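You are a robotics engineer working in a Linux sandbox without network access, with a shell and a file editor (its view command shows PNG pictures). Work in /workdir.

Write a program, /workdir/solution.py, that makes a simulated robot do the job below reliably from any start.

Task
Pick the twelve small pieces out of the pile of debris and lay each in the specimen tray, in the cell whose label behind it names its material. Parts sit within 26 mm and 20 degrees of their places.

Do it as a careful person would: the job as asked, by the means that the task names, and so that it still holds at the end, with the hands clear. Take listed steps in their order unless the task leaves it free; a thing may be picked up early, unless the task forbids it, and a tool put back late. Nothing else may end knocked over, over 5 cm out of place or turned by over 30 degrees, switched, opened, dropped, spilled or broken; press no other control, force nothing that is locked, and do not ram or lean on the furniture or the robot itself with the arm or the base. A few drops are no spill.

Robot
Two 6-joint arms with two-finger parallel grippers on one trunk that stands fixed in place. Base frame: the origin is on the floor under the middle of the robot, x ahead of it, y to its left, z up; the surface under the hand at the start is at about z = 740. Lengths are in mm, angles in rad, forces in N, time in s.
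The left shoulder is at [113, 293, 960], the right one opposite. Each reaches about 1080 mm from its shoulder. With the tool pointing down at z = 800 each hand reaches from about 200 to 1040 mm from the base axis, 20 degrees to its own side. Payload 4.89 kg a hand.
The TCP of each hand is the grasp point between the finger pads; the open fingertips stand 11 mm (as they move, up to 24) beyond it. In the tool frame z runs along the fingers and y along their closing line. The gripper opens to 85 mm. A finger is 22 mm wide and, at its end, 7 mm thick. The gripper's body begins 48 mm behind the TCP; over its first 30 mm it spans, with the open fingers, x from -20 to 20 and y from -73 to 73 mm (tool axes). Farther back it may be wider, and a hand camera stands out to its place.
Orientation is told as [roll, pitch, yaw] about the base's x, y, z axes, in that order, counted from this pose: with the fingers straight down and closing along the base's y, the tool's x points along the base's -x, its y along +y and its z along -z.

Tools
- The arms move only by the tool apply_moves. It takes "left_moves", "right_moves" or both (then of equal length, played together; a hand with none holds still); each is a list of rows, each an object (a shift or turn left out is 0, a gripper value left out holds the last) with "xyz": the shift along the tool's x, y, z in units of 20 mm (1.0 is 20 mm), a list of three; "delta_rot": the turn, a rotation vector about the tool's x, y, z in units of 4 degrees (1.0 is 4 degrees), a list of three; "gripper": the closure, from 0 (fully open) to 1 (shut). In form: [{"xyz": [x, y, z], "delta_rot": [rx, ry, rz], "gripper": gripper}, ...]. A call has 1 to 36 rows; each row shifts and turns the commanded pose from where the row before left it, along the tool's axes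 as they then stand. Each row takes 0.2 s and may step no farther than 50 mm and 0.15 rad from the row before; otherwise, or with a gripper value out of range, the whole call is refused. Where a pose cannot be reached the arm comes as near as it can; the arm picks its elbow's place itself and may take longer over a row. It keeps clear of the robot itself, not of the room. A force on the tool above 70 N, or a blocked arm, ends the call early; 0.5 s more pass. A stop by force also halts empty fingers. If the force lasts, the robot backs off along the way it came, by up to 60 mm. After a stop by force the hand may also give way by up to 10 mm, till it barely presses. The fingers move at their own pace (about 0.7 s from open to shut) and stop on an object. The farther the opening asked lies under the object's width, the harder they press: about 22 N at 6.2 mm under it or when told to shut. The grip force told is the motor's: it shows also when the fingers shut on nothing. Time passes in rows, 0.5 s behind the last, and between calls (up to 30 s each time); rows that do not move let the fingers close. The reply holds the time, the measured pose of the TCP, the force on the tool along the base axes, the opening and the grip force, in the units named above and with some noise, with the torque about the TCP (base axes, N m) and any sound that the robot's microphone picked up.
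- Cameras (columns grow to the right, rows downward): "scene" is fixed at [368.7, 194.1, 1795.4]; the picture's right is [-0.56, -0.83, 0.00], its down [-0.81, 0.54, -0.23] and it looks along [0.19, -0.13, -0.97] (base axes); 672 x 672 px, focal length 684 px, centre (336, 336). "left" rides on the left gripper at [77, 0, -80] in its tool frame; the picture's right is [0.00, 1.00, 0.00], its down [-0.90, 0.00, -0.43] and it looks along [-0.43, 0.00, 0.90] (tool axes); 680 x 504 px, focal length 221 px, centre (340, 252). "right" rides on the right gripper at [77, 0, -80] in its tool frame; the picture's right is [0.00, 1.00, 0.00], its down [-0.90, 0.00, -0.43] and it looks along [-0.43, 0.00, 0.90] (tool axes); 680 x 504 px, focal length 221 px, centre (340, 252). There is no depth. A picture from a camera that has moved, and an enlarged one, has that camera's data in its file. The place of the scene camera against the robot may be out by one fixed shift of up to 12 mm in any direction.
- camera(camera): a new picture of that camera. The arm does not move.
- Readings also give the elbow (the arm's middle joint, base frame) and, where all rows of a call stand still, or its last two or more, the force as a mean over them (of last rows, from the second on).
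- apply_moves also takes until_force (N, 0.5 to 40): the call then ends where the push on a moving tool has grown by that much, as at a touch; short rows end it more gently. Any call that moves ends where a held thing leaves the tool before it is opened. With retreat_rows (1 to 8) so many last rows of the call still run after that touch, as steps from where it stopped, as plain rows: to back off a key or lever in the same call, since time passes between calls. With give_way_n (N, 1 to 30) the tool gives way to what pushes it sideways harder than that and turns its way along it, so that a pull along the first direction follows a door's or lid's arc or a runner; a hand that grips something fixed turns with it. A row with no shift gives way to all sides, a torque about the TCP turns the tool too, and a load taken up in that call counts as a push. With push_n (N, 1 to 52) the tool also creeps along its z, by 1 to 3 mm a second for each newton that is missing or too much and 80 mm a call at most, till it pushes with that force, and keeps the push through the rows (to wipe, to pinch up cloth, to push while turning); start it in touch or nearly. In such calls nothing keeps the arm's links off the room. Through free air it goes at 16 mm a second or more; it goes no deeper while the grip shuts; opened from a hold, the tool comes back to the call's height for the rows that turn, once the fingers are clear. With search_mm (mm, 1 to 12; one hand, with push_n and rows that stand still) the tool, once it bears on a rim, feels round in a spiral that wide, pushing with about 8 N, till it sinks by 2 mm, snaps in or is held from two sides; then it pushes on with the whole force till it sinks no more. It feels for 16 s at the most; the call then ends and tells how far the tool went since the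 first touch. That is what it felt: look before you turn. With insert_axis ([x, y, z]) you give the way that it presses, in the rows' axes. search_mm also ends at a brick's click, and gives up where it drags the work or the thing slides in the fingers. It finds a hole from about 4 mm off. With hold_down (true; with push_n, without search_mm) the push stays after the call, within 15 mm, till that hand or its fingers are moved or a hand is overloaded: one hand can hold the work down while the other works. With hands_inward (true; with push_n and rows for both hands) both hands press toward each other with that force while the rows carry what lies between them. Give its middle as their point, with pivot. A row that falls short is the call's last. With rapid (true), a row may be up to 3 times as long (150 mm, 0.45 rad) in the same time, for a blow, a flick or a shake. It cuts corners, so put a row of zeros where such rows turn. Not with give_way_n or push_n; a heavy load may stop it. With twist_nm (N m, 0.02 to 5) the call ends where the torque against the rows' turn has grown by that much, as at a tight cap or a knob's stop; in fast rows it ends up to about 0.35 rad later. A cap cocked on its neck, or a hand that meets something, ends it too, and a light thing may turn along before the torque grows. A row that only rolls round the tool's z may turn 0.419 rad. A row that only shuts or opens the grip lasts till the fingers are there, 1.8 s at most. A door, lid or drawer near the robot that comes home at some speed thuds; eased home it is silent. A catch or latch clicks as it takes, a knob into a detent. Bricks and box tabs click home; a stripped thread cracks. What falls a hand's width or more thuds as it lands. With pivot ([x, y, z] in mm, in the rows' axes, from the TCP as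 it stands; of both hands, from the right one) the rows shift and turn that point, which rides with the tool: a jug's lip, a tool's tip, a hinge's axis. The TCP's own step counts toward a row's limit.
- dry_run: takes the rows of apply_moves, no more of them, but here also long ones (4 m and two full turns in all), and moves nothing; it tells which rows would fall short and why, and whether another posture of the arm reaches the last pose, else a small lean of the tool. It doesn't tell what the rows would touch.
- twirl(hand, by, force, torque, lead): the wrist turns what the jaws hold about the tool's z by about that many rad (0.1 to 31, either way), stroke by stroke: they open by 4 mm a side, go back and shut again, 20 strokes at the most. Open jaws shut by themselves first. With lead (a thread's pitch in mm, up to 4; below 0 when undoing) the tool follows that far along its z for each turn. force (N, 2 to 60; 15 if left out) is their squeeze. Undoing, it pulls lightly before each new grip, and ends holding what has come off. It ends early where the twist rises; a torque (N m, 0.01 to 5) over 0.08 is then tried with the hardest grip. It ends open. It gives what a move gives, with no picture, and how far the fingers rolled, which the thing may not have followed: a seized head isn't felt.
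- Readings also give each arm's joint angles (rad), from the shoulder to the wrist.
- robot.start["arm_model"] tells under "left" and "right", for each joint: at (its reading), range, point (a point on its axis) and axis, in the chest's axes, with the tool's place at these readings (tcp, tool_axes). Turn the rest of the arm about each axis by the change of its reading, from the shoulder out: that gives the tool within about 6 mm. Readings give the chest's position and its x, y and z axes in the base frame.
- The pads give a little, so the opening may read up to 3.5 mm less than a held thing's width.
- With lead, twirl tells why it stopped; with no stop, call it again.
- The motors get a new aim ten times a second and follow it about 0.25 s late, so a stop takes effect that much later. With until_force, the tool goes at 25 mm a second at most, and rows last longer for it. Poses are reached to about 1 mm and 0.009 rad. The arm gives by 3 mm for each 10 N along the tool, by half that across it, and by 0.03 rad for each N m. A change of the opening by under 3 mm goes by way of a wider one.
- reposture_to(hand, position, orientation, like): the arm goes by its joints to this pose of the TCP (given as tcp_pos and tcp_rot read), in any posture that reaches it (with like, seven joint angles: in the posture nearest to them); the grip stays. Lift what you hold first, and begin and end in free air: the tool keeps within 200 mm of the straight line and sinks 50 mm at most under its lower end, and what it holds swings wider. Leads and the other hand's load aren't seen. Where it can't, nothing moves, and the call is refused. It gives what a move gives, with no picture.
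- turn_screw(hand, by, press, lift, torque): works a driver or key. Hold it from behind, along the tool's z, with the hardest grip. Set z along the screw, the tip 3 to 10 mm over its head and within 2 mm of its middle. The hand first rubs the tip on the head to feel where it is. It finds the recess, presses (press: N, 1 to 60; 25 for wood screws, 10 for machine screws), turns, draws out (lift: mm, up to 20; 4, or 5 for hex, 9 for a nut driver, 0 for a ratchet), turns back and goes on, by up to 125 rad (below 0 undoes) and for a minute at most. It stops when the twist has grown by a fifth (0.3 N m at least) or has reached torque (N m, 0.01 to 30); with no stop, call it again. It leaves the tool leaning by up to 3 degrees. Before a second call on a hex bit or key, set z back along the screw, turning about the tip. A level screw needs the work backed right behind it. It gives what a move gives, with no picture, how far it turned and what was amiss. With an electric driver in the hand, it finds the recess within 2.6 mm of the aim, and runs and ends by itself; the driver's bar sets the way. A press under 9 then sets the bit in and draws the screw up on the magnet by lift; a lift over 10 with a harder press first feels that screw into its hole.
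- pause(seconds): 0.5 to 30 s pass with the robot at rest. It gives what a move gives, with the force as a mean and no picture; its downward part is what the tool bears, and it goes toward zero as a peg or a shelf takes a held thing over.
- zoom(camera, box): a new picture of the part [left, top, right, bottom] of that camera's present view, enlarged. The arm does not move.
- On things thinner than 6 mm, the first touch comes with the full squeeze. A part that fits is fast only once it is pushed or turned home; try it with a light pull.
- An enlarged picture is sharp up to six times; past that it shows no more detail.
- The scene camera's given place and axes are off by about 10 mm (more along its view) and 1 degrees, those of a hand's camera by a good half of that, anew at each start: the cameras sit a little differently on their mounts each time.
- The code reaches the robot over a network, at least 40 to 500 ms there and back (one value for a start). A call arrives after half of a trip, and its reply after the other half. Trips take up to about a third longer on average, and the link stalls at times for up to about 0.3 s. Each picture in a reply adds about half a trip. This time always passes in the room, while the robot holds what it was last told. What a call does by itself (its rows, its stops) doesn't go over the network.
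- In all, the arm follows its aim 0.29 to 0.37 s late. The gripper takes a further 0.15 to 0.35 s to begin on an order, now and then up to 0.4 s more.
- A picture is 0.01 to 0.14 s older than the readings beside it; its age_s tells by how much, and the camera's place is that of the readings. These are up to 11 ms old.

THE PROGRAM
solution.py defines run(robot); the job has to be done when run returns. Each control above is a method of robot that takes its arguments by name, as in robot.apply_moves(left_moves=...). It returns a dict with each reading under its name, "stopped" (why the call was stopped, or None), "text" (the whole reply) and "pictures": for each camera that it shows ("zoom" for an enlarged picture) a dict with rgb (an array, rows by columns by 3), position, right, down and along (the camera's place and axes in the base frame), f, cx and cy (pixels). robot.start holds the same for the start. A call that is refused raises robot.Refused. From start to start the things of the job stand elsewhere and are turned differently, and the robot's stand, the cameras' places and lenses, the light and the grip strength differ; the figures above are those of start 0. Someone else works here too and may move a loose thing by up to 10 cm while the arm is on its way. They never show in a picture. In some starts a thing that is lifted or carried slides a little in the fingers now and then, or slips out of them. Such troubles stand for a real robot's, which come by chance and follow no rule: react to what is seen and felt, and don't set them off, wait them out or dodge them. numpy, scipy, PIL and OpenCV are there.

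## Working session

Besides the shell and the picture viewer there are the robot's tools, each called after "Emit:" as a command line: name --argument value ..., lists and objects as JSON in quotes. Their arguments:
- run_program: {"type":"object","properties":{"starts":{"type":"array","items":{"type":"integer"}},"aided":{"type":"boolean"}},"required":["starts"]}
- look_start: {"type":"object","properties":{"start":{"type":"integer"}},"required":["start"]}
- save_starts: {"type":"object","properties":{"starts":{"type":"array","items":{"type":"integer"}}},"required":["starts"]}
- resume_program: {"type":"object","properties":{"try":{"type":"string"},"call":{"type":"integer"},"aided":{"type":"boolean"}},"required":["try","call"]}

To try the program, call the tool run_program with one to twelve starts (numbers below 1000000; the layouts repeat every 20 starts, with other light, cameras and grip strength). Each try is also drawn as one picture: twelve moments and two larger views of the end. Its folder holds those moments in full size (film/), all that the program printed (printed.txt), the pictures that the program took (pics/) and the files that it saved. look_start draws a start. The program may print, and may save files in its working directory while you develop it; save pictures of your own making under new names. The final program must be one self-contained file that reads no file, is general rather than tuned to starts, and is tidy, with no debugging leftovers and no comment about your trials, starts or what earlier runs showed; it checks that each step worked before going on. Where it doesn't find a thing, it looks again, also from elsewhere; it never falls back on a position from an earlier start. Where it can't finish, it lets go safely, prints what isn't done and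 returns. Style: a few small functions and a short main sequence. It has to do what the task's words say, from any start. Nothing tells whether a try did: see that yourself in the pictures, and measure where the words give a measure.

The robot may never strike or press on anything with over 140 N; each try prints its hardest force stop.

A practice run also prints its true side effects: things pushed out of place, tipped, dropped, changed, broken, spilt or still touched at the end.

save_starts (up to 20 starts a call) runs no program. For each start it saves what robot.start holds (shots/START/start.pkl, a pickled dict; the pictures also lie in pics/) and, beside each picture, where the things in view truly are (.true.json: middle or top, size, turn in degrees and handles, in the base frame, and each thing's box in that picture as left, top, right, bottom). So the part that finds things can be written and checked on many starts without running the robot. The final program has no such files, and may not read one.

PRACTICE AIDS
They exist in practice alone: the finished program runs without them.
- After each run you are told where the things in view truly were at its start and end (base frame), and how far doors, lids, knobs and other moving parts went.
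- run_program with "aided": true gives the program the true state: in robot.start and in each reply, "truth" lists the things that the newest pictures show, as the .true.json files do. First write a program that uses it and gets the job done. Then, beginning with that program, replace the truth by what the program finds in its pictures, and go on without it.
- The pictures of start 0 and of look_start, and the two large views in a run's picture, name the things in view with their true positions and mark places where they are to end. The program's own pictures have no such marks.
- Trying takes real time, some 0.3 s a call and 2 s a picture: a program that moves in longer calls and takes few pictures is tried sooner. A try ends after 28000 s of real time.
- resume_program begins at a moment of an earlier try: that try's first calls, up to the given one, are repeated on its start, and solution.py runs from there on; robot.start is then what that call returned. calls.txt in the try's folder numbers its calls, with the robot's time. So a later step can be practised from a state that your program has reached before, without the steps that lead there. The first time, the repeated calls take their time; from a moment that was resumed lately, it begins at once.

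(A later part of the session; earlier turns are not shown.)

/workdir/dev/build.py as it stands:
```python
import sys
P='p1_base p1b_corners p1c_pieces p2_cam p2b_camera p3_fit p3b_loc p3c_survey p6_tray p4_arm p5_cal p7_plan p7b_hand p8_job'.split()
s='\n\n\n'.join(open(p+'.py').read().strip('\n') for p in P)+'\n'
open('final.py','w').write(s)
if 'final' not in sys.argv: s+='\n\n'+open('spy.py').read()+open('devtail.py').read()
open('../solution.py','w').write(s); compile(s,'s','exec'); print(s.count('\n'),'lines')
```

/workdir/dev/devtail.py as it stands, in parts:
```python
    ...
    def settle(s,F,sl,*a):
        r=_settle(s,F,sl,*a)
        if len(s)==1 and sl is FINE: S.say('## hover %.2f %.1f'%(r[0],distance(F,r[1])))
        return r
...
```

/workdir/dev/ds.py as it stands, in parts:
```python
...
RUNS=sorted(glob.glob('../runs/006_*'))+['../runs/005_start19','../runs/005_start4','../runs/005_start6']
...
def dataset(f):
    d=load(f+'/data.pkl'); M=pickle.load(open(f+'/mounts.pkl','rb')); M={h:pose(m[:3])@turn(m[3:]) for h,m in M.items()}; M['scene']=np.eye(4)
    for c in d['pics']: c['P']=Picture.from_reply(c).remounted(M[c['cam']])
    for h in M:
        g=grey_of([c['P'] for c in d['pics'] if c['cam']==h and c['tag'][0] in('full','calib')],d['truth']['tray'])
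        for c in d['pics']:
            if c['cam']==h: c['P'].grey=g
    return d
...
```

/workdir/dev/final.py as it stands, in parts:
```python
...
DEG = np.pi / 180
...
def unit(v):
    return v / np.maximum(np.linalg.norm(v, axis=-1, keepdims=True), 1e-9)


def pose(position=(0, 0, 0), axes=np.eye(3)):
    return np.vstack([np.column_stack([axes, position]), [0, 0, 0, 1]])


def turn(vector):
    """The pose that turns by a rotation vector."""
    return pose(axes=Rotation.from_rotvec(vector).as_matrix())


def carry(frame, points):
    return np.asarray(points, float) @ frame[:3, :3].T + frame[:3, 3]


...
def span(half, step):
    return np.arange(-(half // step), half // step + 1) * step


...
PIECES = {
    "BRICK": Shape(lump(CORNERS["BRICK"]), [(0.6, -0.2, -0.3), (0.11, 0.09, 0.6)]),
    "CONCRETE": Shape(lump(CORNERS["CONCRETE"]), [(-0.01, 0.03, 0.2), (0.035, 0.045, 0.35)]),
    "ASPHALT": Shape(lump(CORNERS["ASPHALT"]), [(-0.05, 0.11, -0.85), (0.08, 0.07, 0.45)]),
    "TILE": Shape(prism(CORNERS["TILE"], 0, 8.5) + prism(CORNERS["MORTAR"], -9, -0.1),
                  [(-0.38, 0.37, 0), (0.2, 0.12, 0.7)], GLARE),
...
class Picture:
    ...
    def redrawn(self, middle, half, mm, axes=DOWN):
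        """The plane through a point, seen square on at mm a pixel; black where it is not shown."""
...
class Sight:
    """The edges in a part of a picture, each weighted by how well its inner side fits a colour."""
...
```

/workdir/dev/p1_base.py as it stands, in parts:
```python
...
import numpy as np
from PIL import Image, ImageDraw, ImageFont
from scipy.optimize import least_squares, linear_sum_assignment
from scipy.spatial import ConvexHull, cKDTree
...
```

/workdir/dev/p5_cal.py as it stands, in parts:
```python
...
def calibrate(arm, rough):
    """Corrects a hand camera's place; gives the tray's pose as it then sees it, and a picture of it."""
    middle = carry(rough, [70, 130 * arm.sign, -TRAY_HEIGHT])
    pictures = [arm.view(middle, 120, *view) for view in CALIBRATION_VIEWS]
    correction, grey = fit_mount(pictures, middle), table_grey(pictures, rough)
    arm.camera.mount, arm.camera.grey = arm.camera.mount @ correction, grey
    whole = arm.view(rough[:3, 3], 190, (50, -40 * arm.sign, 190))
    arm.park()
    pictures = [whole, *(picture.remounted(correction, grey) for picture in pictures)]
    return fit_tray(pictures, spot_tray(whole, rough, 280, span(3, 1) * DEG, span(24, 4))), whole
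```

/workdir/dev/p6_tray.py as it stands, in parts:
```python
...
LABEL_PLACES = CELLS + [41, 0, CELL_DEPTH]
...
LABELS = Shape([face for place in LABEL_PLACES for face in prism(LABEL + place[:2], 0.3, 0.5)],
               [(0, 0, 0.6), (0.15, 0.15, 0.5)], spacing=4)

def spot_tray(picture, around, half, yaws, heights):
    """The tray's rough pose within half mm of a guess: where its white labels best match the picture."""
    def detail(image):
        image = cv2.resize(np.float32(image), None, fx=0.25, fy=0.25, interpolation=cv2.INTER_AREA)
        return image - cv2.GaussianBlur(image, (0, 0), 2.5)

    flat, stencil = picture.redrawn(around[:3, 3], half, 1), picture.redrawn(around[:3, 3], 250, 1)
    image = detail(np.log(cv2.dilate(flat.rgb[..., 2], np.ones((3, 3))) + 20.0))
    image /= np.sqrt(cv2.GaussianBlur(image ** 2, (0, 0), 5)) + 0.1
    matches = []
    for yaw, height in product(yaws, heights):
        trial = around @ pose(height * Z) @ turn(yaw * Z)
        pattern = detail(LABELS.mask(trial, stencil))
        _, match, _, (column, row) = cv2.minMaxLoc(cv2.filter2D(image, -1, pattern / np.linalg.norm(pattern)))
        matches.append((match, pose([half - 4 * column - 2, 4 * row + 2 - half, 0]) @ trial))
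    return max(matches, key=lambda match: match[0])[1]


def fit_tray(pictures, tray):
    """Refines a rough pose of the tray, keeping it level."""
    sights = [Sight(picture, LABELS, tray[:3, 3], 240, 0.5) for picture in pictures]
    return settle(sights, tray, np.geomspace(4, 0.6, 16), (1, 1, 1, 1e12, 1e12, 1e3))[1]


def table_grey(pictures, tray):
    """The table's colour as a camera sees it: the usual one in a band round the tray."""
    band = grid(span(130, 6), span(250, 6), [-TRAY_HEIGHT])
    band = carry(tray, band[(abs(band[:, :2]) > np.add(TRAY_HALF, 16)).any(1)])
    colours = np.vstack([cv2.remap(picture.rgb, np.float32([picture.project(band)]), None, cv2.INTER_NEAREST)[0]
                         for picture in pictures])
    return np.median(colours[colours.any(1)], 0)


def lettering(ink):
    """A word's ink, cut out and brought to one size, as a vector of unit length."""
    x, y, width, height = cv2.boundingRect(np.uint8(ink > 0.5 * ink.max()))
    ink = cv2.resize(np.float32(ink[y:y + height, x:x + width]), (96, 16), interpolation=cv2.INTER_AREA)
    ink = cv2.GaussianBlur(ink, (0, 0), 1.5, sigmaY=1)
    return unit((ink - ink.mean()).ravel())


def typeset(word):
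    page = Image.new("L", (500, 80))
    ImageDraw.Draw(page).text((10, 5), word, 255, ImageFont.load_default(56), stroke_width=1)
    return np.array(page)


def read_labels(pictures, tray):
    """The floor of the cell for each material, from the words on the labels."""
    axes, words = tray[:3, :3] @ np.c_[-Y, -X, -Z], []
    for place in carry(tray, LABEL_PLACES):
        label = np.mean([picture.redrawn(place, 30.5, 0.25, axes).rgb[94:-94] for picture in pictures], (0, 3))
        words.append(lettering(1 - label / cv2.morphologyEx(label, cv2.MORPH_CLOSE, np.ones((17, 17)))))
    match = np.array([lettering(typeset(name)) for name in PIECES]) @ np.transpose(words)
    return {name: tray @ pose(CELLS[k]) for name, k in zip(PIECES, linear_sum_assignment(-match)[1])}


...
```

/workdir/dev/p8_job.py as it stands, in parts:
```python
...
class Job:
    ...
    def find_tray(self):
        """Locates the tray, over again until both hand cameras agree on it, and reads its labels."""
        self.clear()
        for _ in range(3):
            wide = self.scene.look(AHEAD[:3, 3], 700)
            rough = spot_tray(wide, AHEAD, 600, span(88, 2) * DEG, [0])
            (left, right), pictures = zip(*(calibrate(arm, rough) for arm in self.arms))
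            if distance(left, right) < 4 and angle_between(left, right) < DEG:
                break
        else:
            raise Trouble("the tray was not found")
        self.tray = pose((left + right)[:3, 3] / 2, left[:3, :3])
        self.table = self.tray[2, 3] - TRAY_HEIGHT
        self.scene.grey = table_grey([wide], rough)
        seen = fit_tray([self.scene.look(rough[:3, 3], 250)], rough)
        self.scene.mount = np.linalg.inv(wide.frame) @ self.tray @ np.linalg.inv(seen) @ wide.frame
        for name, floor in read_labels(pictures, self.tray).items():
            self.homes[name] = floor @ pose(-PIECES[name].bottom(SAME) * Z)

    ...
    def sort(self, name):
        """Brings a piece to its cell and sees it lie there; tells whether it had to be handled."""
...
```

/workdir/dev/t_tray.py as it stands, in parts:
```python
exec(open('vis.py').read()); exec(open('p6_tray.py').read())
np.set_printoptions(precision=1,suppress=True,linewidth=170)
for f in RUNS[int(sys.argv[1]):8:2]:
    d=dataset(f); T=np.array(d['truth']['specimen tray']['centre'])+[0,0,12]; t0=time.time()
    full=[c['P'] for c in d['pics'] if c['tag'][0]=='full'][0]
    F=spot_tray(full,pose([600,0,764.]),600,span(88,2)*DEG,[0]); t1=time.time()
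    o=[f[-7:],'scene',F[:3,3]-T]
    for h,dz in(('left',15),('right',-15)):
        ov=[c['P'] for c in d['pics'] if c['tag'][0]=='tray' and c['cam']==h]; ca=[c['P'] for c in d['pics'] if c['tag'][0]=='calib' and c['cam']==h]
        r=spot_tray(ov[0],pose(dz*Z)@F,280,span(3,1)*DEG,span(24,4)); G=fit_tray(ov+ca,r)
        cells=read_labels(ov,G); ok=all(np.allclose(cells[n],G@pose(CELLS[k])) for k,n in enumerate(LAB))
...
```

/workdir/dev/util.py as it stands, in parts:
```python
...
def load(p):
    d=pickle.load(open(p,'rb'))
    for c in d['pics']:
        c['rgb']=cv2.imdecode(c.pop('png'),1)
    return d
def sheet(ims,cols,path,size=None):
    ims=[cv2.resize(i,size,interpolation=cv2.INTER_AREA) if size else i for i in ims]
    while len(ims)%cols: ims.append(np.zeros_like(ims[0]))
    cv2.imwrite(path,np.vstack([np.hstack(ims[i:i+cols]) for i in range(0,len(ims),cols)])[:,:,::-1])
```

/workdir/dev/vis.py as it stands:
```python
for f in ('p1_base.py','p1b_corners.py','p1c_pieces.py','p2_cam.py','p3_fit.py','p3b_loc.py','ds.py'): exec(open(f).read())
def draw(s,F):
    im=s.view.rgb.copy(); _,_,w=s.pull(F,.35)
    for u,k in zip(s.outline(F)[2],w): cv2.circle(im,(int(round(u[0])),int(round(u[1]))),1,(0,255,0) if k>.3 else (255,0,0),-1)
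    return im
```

```bash
cd /workdir/dev; export OMP_NUM_THREADS=1 OPENBLAS_NUM_THREADS=1; python - <<'E'
s=open('p6_tray.py').read()
s=s.replace("def spot_tray(picture, around, half, yaws, heights):","def spot_tray(picture, around, half, yaws):").replace('''    for yaw, height in product(yaws, heights):
        trial = around @ pose(height * Z) @ turn(yaw * Z)
''','''    for trial in (around @ turn(yaw * Z) for yaw in yaws):
''').replace("250, 1)","230, 1)")
old=s[s.index("def fit_tray"):s.index("def table_grey")]
new='''def fit_tray(pictures, guesses):
    """The level pose of the tray that fits the labels' edges best, starting from each of some guesses."""
    sights = [Sight(picture, LABELS, np.mean(guesses, 0)[:3, 3], 240, 0.5) for picture in pictures]
    fits = [settle(sights, guess, np.geomspace(4, 0.6, 14), (1, 1, 1, 1e12, 1e12, 1e3)) for guess in guesses]
    return max(fits, key=lambda fit: fit[0])[1]


'''
s=s.replace(old,new); open('p6_tray.py','w').write(s)
s=open('p5_cal.py').read()
s=s.replace('''    return fit_tray(pictures, spot_tray(whole, rough, 280, span(3, 1) * DEG, span(24, 4))), whole''','''    guesses = [spot_tray(whole, rough @ pose(height * Z), 280, span(3, 1) * DEG) for height in span(18, 6)]
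    return fit_tray(pictures, guesses), whole'''); open('p5_cal.py','w').write(s)
s=open('p8_job.py').read()
s=s.replace("span(88, 2) * DEG, [0])","span(88, 2) * DEG)").replace("250)], rough)","250)], [rough])")
open('p8_job.py','w').write(s)
s=open('t_tray.py').read()
s=s.replace("*DEG,[0])","*DEG)").replace("r=spot_tray(ov[0],pose(dz*Z)@F,280,span(3,1)*DEG,span(24,4)); G=fit_tray(ov+ca,r)","r=F;G=fit_tray(ov+ca,[spot_tray(ov[0],pose((dz+k)*Z)@F,280,span(3,1)*DEG) for k in span(18,6)])").replace("15),('right',-15","9),('right',-9")
s=s.replace("            words.append(","            IM.append(label); IM.append(255*label / cv2.morphologyEx(label, cv2.MORPH_CLOSE, np.ones((17, 17))))\n            words.append(").replace("for f in RUNS[","IM=[]\nfor f in RUNS[")
s+="if sys.argv[1]=='1': sheet([np.dstack([i]*3).astype(np.uint8) for i in IM[:48]],4,'a.png')\n"
open('t_tray.py','w').write(s)
E
python t_tray.py 0 > o0.txt 2>&1 & python t_tray.py 1 > o1.txt 2>&1; wait; cat o0.txt o1.txt
```

```text
start21 scene [14. -4.  0.] 
    left [14. -4.  0.] [-0.4  0.4 -0.2] 0.06 True 0.76 0.52 PLASTER 
    right [14. -4.  0.] [-0.2  0.3  0.3] -0.05 True 0.68 0.5 PLASTER 8.7
start23 scene [18. 10.  0.] 
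    left [18. 10.  0.] [ 0.  -0.1  0.5] 0.07 True 0.77 0.48 PLASTER 
    right [18. 10.  0.] [-0.3  0.  -0.9] -0.03 True 0.75 0.49 PLASTER 9.9
start29 scene [16. -2.  0.] 
    left [16. -2.  0.] [-0.1 -0.  -0.3] 0.06 True 0.76 0.5 PLASTER 
    right [16. -2.  0.] [-0.2 -0.3 -0.2] -0.06 True 0.76 0.51 PLASTER 8.8
start35 scene [-12. -18.   0.] 
    left [-12. -18.   0.] [-0.3 -0.2 -0.1] -0.03 True 0.73 0.5 PLASTER 
    right [-12. -18.   0.] [-0.2 -0.   0.1] -0.1 True 0.73 0.51 PLASTER 8.7
start22 scene [-16.  -8.   0.] 
    left [-16.  -8.   0.] [-0.9 -0.1  0.1] -0.03 True 0.21 0.09 ASPHALT 
    right [-16.  -8.   0.] [-1.2 -0.3 -0.1] 0.1 True 0.23 -0.24 TILE 8.7
start27 scene [0. 2. 0.] 
    left [0. 2. 0.] [-0.1  0.1  0.2] 0.03 True 0.66 0.48 PLASTER 
    right [0. 2. 0.] [-0.1  0.3  0.1] -0.02 True 0.75 0.53 PLASTER 9.7
start30 scene [16.  6.  0.] 
    left [16.  6.  0.] [-0.8 -0.  -0.1] 0.04 True 0.77 0.53 PLASTER 
    right [16.  6.  0.] [-0.8 -0.3 -0.9] 0.03 True 0.55 0.38 ASPHALT 8.3
start38 scene [14. 12.  0.] 
    left [14. 12.  0.] [-0.  -0.3 -0.1] -0.03 True 0.72 0.49 PLASTER 
    right [14. 12.  0.] [-0.  -0.5 -0.4] -0.0 True 0.78 0.51 PLASTER 8.3
```

View /workdir/dev/a.png

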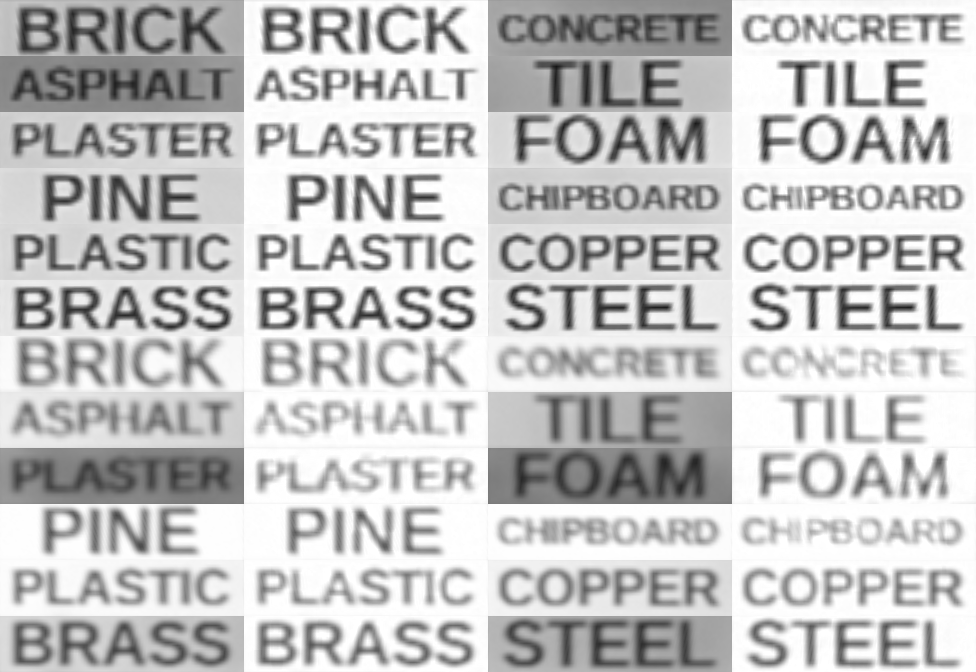

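```bash
cd /workdir/dev; export OMP_NUM_THREADS=1 OPENBLAS_NUM_THREADS=1; cat > t_lab.py <<'E'
exec(open('vis.py').read()); exec(open('p6_tray.py').read())
import os
if not os.path.exists('lab.pkl'):
    L=[]
    for f in RUNS[:8]:
        d=dataset(f); T=np.array(d['truth']['specimen tray']['centre'])+[0,0,12]
        for h in('left','right'):
            ov=[c['P'] for c in d['pics'] if c['tag'][0]=='tray' and c['cam']==h]; ca=[c['P'] for c in d['pics'] if c['tag'][0]=='calib' and c['cam']==h]
            G=fit_tray(ov+ca,[pose(T)]); L.append([ov[0].redrawn(p,30.5,.25,G[:3,:3]@np.c_[-Y,-X,-Z]).rgb[94:-94].mean(2) for p in carry(G,LABEL_PLACES)])
    pickle.dump(L,open('lab.pkl','wb'))
L=pickle.load(open('lab.pkl','rb'))
def typ2(w):
    return cv2.putText(np.zeros((80,500),np.uint8),w,(10,60),cv2.FONT_HERSHEY_SIMPLEX,2,255,7,cv2.LINE_AA)
for ty,th,k,sx in product((typeset,typ2),(.5,.33,.25),(17,31),(1.5,2.2)):
    def lettering(ink):
        x, y, width, height = cv2.boundingRect(np.uint8(ink > th * ink.max()))
        ink = cv2.resize(np.float32(ink[y:y + height, x:x + width]), (96, 16), interpolation=cv2.INTER_AREA)
        ink = cv2.GaussianBlur(ink, (0, 0), sx, sigmaY=1)
        return unit((ink - ink.mean()).ravel())
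    R=np.array([lettering(ty(n)) for n in PIECES]); o=[]
    for ls in L:
        M=R@np.transpose([lettering(1-l/cv2.morphologyEx(l,cv2.MORPH_CLOSE,np.ones((k,k)))) for l in ls]); o.append((np.diag(M)-(M-9*np.eye(12)).max(0)).min())
    print(ty.__name__,th,k,sx,np.sort(o)[[0,1,2,8]].round(2))
E
python t_lab.py
```

```text
typeset 0.5 17 1.5 [-0.16  0.12  0.38  0.5 ]
typeset 0.5 17 2.2 [-0.08  0.27  0.39  0.41]
typeset 0.5 31 1.5 [0.01 0.12 0.38 0.5 ]
typeset 0.5 31 2.2 [0.08 0.26 0.38 0.42]
typeset 0.33 17 1.5 [0.28 0.44 0.48 0.49]
typeset 0.33 17 2.2 [0.27 0.36 0.39 0.4 ]
typeset 0.33 31 1.5 [0.41 0.45 0.46 0.48]
typeset 0.33 31 2.2 [0.34 0.35 0.38 0.39]
typeset 0.25 17 1.5 [0.34 0.42 0.44 0.45]
typeset 0.25 17 2.2 [0.3  0.34 0.36 0.38]
typeset 0.25 31 1.5 [0.42 0.42 0.44 0.45]
typeset 0.25 31 2.2 [0.34 0.34 0.36 0.37]
typ2 0.5 17 1.5 [-0.01  0.44  0.48  0.49]
typ2 0.5 17 2.2 [0.05 0.4  0.41 0.42]
typ2 0.5 31 1.5 [0.14 0.43 0.48 0.5 ]
typ2 0.5 31 2.2 [0.17 0.41 0.41 0.43]
typ2 0.33 17 1.5 [0.14 0.51 0.52 0.54]
typ2 0.33 17 2.2 [0.16 0.43 0.44 0.46]
typ2 0.33 31 1.5 [0.48 0.52 0.52 0.55]
typ2 0.33 31 2.2 [0.39 0.44 0.44 0.47]
typ2 0.25 17 1.5 [0.28 0.52 0.52 0.56]
typ2 0.25 17 2.2 [0.25 0.43 0.44 0.47]
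typ2 0.25 31 1.5 [0.44 0.51 0.52 0.57]
typ2 0.25 31 2.2 [0.34 0.42 0.44 0.47]
```

```bash
cd /workdir/dev; python - <<'E'
s=open('p6_tray.py').read()
old=s[s.index("def typeset"):s.index("def read_labels")]
s=s.replace(old,'''def typeset(word):
    return cv2.putText(np.zeros((80, 500), np.uint8), word, (10, 60), cv2.FONT_HERSHEY_SIMPLEX, 2, 255, 7, cv2.LINE_AA)


''').replace("ink > 0.5 *","ink > 0.3 *").replace("(17, 17)","(31, 31)")
open('p6_tray.py','w').write(s)
s=open('p1_base.py').read().replace("from PIL import Image, ImageDraw, ImageFont\n",""); open('p1_base.py','w').write(s)
E
python build.py
cat > res.py <<'E'
# prints the decisions of a run
import sys,glob
for d in sorted(glob.glob('../runs/%s*'%sys.argv[1])):
    print('=====',d)
    for l in open(d+'/log.txt'):
        if l.startswith('##'): print(l[3:].rstrip()[:170])
E
```

```text
1026 lines
```

Emit:
run_program --starts '[0,2]' --aided true

```text
start 0: the program ran to its end; ended at 912 s after 369 calls; force stops 0; side effects: none; picture: runs/011_start0/film.png
truly, at the start (base frame, mm): brick lump middle [615.0, -99.0, 755.0], turned -135.0 degrees; concrete lump middle [497.0, 455.0, 755.0], turned -127.0 degrees; asphalt lump middle [355.0, -222.0, 753.0], turned -127.0 degrees; tile shard middle [682.0, 344.0, 749.0], turned 90.0 degrees; plaster chunk middle [624.0, 15.0, 752.0], turned 44.0 degrees; insulation chunk middle [421.0, 489.0, 756.0], turned 147.0 degrees; pine stub middle [384.0, 333.0, 752.0], turned -42.0 degrees; chipboard corner middle [374.0, -295.0, 749.0], turned 94.0 degrees; waste pipe ring middle [595.0, 86.0, 752.0], turned -67.0 degrees; copper elbow middle [605.0, 183.0, 751.0], turned 148.0 degrees; brass fitting middle [587.0, -230.0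, 763.0], turned 118.0 degrees; rusty nut middle [392.0, 420.0, 749.0], turned -92.0 degrees; plastic moulding middle [589.0, 577.0, 779.0], turned -115.0 degrees; old slat middle [596.0, 579.0, 770.0], turned -109.0 degrees; plywood slab middle [559.0, 581.0, 758.0], turned -1.0 degrees; plasterboard slab middle [555.0, 568.0, 746.0], turned -13.0 degrees
truly, at the end (base frame, mm): brick lump middle [483.0, 230.0, 763.0], turned 10.0 degrees; concrete lump middle [484.0, 150.0, 763.0], turned 2.0 degrees; asphalt lump middle [488.0, 85.0, 761.0], turned 0.0 degrees; tile shard middle [483.0, 16.0, 757.0], turned 0.0 degrees; plaster chunk middle [483.0, -51.0, 760.0], turned 1.0 degrees; insulation chunk middle [485.0, -119.0, 764.0], turned 2.0 degrees; pine stub middle [402.0, 217.0, 760.0], turned 0.0 degrees; chipboard corner middle [400.0, 149.0, 757.0], turned 0.0 degrees; waste pipe ring middle [403.0, 84.0, 760.0], turned -60.0 degrees; copper elbow middle [403.0, 14.0, 759.0], turned 2.0 degrees; brass fitting middle [403.0, -52.0, 762.0], turned 120.0 degrees; rusty nut middle [402.0, -116.0, 757.0], turned -120.0 degrees; plastic moulding middle [589.0, 577.0, 779.0], turned -115.0 degrees; plywood slab middle [559.0, 581.0, 758.0], turned -1.0 degrees; old slat middle [596.0, 579.0, 770.0], turned -109.0 degrees; plasterboard slab middle [555.0, 568.0, 746.0], turned -13.0 degrees
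All twelve pieces lie in their cells.

start 2: the program ran to its end; ended at 2531 s after 1099 calls; force stops 0; side effects: none; picture: runs/011_start2/film.png
truly, at the start (base frame, mm): brick lump middle [464.0, -372.0, 764.0], turned 89.0 degrees; concrete lump middle [516.0, 331.0, 762.0], turned 22.0 degrees; asphalt lump middle [306.0, -401.0, 753.0], turned -65.0 degrees; tile shard middle [515.0, 90.0, 749.0], turned -69.0 degrees; plaster chunk middle [499.0, -72.0, 752.0], turned -113.0 degrees; insulation chunk middle [308.0, 402.0, 756.0], turned -102.0 degrees; pine stub middle [404.0, 348.0, 754.0], turned -172.0 degrees; chipboard corner middle [297.0, -302.0, 749.0], turned 22.0 degrees; waste pipe ring middle [470.0, 1.0, 752.0], turned -90.0 degrees; copper elbow middle [516.0, -248.0, 751.0], turned 69.0 degrees; brass fitting middle [352.0, -480.0, 754.0], turned -123.0 degrees; rusty nut middle [292.0, 291.0, 749.0], turned 13.0 degrees; long pine slat middle [672.0, -200.0, 756.0], turned -74.0 degrees; old slat middle [603.0, -428.0, 776.0], turned -113.0 degrees; old slat middle [705.0, 247.0, 788.0], turned -144.0 degrees; long pine slat middle [674.0, 245.0, 773.0], turned -42.0 degrees
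truly, at the end (base frame, mm): brick lump middle [398.0, 115.0, 763.0], turned -2.0 degrees; concrete lump middle [394.0, 48.0, 763.0], turned -2.0 degrees; asphalt lump middle [410.0, -17.0, 767.0], turned -171.0 degrees; tile shard middle [384.0, -84.0, 757.0], turned -2.0 degrees; plaster chunk middle [384.0, -152.0, 760.0], turned 2.0 degrees; insulation chunk middle [383.0, -211.0, 764.0], turned 4.0 degrees; pine stub middle [315.0, 117.0, 760.0], turned 0.0 degrees; chipboard corner middle [314.0, 51.0, 757.0], turned 0.0 degrees; waste pipe ring middle [301.0, -16.0, 760.0], turned -102.0 degrees; copper elbow middle [303.0, -86.0, 759.0], turned -1.0 degrees; brass fitting middle [300.0, -148.0, 762.0], turned -120.0 degrees; rusty nut middle [303.0, -217.0, 757.0], turned 0.0 degrees; plastic moulding middle [503.0, 469.0, 779.0], turned -100.0 degrees; faced slab middle [429.0, -568.0, 746.0], turned -151.0 degrees; old slat middle [492.0, 481.0, 770.0], turned -103.0 degrees; plywood slab middle [459.0, 481.0, 758.0], turned 0.0 degrees
Not in their cells: ASPHALT
```

```bash
cd /workdir/dev; python res.py 011_start0 | head -120
```

```text
===== ../runs/011_start0
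fit_tray [449.8  50.1 763.9] yaw 0 tilt 0 7.2s
fit_tray [450.2  50.4 764. ] yaw -0 tilt 0 4.0s
fit_tray [455.7  52.2 782.3] yaw 1 tilt 0 0.4s
find_tray None 17.0s
leads BRICK [[615.0, -100.0], [612.0, 178.0], [600.0, 83.0]] 2.8s
locate BRICK at [615.1 -99.7 753.9] exp False -> 0.69 [615.1 -99.2 755.2] yaw -135 tilt 1 1.8s
plan BRICK spots 0 cost 0.2 left lean 1/0 w 31.8 gap 12 d 11.0 start [615.  -99.3 767.4] end [483.4 217.8 775.2] 0.1s
hover 0.65 0.3
still_there BRICK True 0.1s
pick 0 w 31.8/31.8 err [ 0.8  0.3 -0.8] 0.0s
bring True w 31.8 err [ 1.3  0.4 -0.4] 0.0s
locate BRICK at [483.4 217.8 762.9] exp True -> 0.59 [485.5 219.2 763.2] yaw 1 tilt 1 1.8s
sort BRICK handled True done True 6.9s
leads CONCRETE [[497.0, 453.0], [623.0, 18.0], [340.0, 20.0], [340.0, 213.0]] 4.4s
locate CONCRETE at [497.2 452.8 753.9] exp False -> 0.63 [496.8 455.  754.4] yaw -127 tilt 0 1.9s
plan CONCRETE spots 0 cost 0.3 left lean 0/0 w 34.7 gap 12 d 11.0 start [496.8 454.9 766.3] end [483.5 150.8 774.9] 0.1s
hover 0.65 0.5
still_there CONCRETE True 0.1s
pick 0 w 34.8/34.7 err [-0.4 -1.8  0.3] 0.0s
bring True w 34.8 err [ 0.2  0.5 -0.2] 0.0s
locate CONCRETE at [483.5 150.8 762.9] exp True -> 0.53 [484.5 150.7 762.6] yaw 3 tilt 1 1.6s
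sort CONCRETE handled True done True 8.3s
leads ASPHALT [[355.0, -222.0], [285.0, 38.0], [392.0, 410.0], [732.0, 425.0]] 4.0s
locate ASPHALT at [ 355.1 -222.2  753.9] exp False -> 0.62 [ 355.  -222.1  753.5] yaw -127 tilt 0 1.5s
plan ASPHALT spots 0 cost 0.1 left lean 0/0 w 34.0 gap 12 d 9.0 start [ 354.9 -222.2  767.5] end [483.5  83.8 775. ] 0.1s
hover 0.59 0.7
still_there ASPHALT True 0.1s
pick 0 w 33.9/34.0 err [ 1.   0.3 -1.7] 0.0s
bring True w 33.9 err [0.7 1.  5.4] 0.0s
locate ASPHALT at [483.5  83.8 760.9] exp True -> 0.56 [487.5  85.6 761.2] yaw -1 tilt 0 1.4s
sort ASPHALT handled True done True 7.5s
leads TILE [[680.0, 343.0], [450.0, 230.0], [450.0, 95.0], [450.0, 28.0]] 3.1s
locate TILE at [679.9 342.8 753.9] exp False -> 0.64 [681.8 344.1 748.3] yaw 90 tilt 1 1.6s
plan TILE spots 0 cost 0.1 left lean 1/0 w 33.6 gap 12 d 5.0 start [682.1 343.8 766.3] end [483.5  16.8 775. ] 0.1s
hover 0.71 0.6
still_there TILE True 0.1s
pick 0 w 34.1/33.6 err [-0.3 -0.4  0.8] 0.0s
bring True w 34.1 err [-0.9 -0.2  6.2] 0.0s
locate TILE at [483.5  16.8 756.9] exp True -> 0.57 [482.4  17.  756.5] yaw 0 tilt 1 1.6s
sort TILE handled True done True 6.8s
leads PLASTER [[622.0, 15.0], [477.0, 400.0], [597.0, 593.0], [565.0, 523.0]] 3.8s
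locate PLASTER at [622.4  15.3 753.9] exp False -> 0.68 [623.7  14.9 751.5] yaw 44 tilt 1 1.4s
plan PLASTER spots 0 cost 0.0 right lean 1/0 w 31.5 gap 12 d 7.5 start [623.6  14.9 767.3] end [483.6 -50.2 775.2] 0.1s
hover 0.70 0.3
still_there PLASTER True 0.1s
pick 0 w 31.4/31.5 err [ 0.3 -0.2 -1.4] 0.0s
bring True w 31.4 err [-0.3 -1.6  6. ] 0.0s
locate PLASTER at [483.6 -50.2 759.4] exp True -> 0.63 [483.3 -50.3 759.8] yaw -0 tilt 1 1.3s
sort PLASTER handled True done True 7.0s
leads FOAM [[422.0, 488.0]] 2.6s
locate FOAM at [422.2 487.8 753.9] exp False -> 0.73 [420.6 488.6 755.9] yaw 147 tilt 0 2.0s
plan FOAM spots 0 cost 0.6 left lean 15/15 w 36.3 gap 12 d 9.5 start [423.4 486.7 768.8] end [ 480.2 -117.2  776.8] 0.1s
hover 0.57 0.7
still_there FOAM True 0.1s
pick 0 w 35.7/36.3 err [ 0.3 -0.1  0.7] 0.0s
bring True w 35.7 err [ 0.  -1.   5.4] 0.0s
locate FOAM at [ 483.6 -117.2  763.9] exp True -> 0.59 [ 484.8 -118.   764. ] yaw 2 tilt 0 1.9s
sort FOAM handled True done True 7.0s
leads PINE [[385.0, 333.0], [388.0, -110.0], [492.0, 600.0], [627.0, 555.0]] 4.5s
locate PINE at [384.9 332.8 753.9] exp False -> 0.57 [383.9 332.9 751.8] yaw -42 tilt 0 2.0s
plan PINE spots 0 cost 0.2 right lean 0/0 w 26.8 gap 12 d 8.0 start [383.9 333.  767.5] end [401.4 217.7 775.6] 0.1s
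hover 0.67 0.4
still_there PINE True 0.1s
pick 0 w 27.7/26.8 err [0.3 0.9 0.4] 0.0s
bring True w 27.7 err [-0.4 -0.1  1.4] 0.0s
locate PINE at [401.4 217.7 759.9] exp True -> 0.53 [401.7 218.  759.4] yaw -0 tilt 2 1.5s
sort PINE handled True done True 8.6s
leads CHIPBOARD [[375.0, -292.0], [625.0, 568.0], [492.0, 605.0], [498.0, -237.0]] 4.4s
locate CHIPBOARD at [ 375.1 -292.2  753.9] exp False -> 0.68 [ 374.4 -294.9  749.8] yaw 94 tilt 1 1.7s
plan CHIPBOARD spots 0 cost 0.4 left lean 1/0 w 36.4 gap 12 d 5.5 start [ 374.2 -294.8  767.1] end [401.5 150.7 774.7] 0.1s
hover 0.59 0.5
still_there CHIPBOARD True 0.1s
pick 0 w 37.6/36.4 err [1.4 0.3 0.5] 0.0s
bring True w 37.6 err [-0.7 -0.8  6.3] 0.0s
locate CHIPBOARD at [401.5 150.7 757.4] exp True -> 0.51 [400.1 150.2 757.8] yaw 1 tilt 0 1.9s
sort CHIPBOARD handled True done True 8.6s
leads PLASTIC [[595.0, 85.0], [607.0, 175.0]] 0.9s
locate PLASTIC at [594.9  85.3 753.9] exp False -> 0.67 [594.8  86.5 752.4] yaw -6 tilt 180 0.9s
plan PLASTIC spots 0 cost 0.0 right lean 0/0 w 40.0 gap 12 d 8.0 start [594.8  86.5 766.8] end [401.5  83.7 774.3] 1.3s
hover 0.73 0.7
still_there PLASTIC True 0.1s
pick 0 w 38.9/40.0 err [-2.3  0.5 -0.6] 0.0s
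bring True w 38.9 err [ 0.   0.2 -0.4] 0.0s
locate PLASTIC at [401.5  83.7 759.9] exp True -> 0.65 [403.1  84.7 760.4] yaw 46 tilt 180 0.9s
sort PLASTIC handled True done True 4.5s
leads COPPER [[605.0, 178.0]] 2.6s
locate COPPER at [604.9 177.8 753.9] exp False -> 0.70 [606.5 178.9 751.3] yaw 148 tilt 0 1.5s
plan COPPER spots 0 cost 0.4 left lean 0/0 w 22.0 gap 12 d 7.0 start [590.4 170.1 768.2] end [407.5  32.7 775.8] 0.1s
hover 0.63 1.4
still_there COPPER True 0.1s
pick 0 w 22.2/22.0 err [-0.6  0.8 -0.9] 0.0s
bring True w 22.2 err [ 0.4  0.3 -0.2] 0.0s
locate COPPER at [398.5  16.7 758.9] exp True -> 0.57 [399.7  17.1 758.7] yaw 2 tilt 3 1.6s
sort COPPER handled True done True 6.3s
leads BRASS [[590.0, -235.0], [552.0, 578.0], [392.0, 418.0], [492.0, 560.0]] 3.2s
locate BRASS at [ 590.1 -234.7  753.9] exp False -> 0.65 [ 587.4 -229.6  763.3] yaw -1 tilt 0 1.6s
plan BRASS spots 0 cost 0.0 left lean 0/0 w 34.6 gap 12 d 10.0 start [ 587.3 -229.6  776.2] end [401.6 -50.3 774.9] 0.3s
hover 0.79 0.6
still_there BRASS True 0.1s
pick 0 w 30.4/34.6 err [-0.   0.1  0.2] 0.0s
bring True w 30.4 err [ 1.4 -2.   3.3] 0.0s
locate BRASS at [401.6 -50.3 761.9] exp True -> 0.69 [402.9 -52.5 762.3] yaw -0 tilt 0 1.5s
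sort BRASS handled True done True 7.1s
leads STEEL [[392.0, 418.0], [385.0, 238.0], [385.0, 185.0], [412.0, 125.0]] 1.8s
locate STEEL at [392.2 417.8 753.9] exp False -> 0.68 [391.7 420.4 748.9] yaw 147 tilt 0 0.9s
plan STEEL spots 0 cost 0.4 left lean 15/15 w 30.0 gap 12 d 2.5 start [397.2 420.  769. ] end [ 406.3 -120.   777.1] 0.3s
hover 0.77 1.4
still_there STEEL True 0.1s
pick 0 w 30.1/30.0 err [ 1.4 -0.8  0.1] 0.0s
bring True w 30.1 err [ 2.   0.7 -0.2] 0.0s
locate STEEL at [ 401.6 -117.3  756.9] exp True -> 0.56 [ 402.8 -115.3  757. ] yaw -0 tilt 1 1.0s
sort STEEL handled True done True 4.4s
locate BRICK at [485.5 219.2 763.2] exp True -> 0.60 [483.3 230.5 763.2] yaw 10 tilt 0 2.4s
sort BRICK handled False done True 2.5s
locate CONCRETE at [484.5 150.7 762.6] exp True -> 0.53 [484.5 150.  763.1] yaw 3 tilt 0 2.1s
sort CONCRETE handled False done True 2.1s
locate ASPHALT at [487.5  85.6 761.2] exp True -> 0.56 [487.7  84.7 761.5] yaw -0 tilt 0 1.9s
sort ASPHALT handled False done True 1.9s
locate TILE at [482.4  17.  756.5] exp True -> 0.57 [482.9  16.3 756.2] yaw 0 tilt 1 2.1s
```

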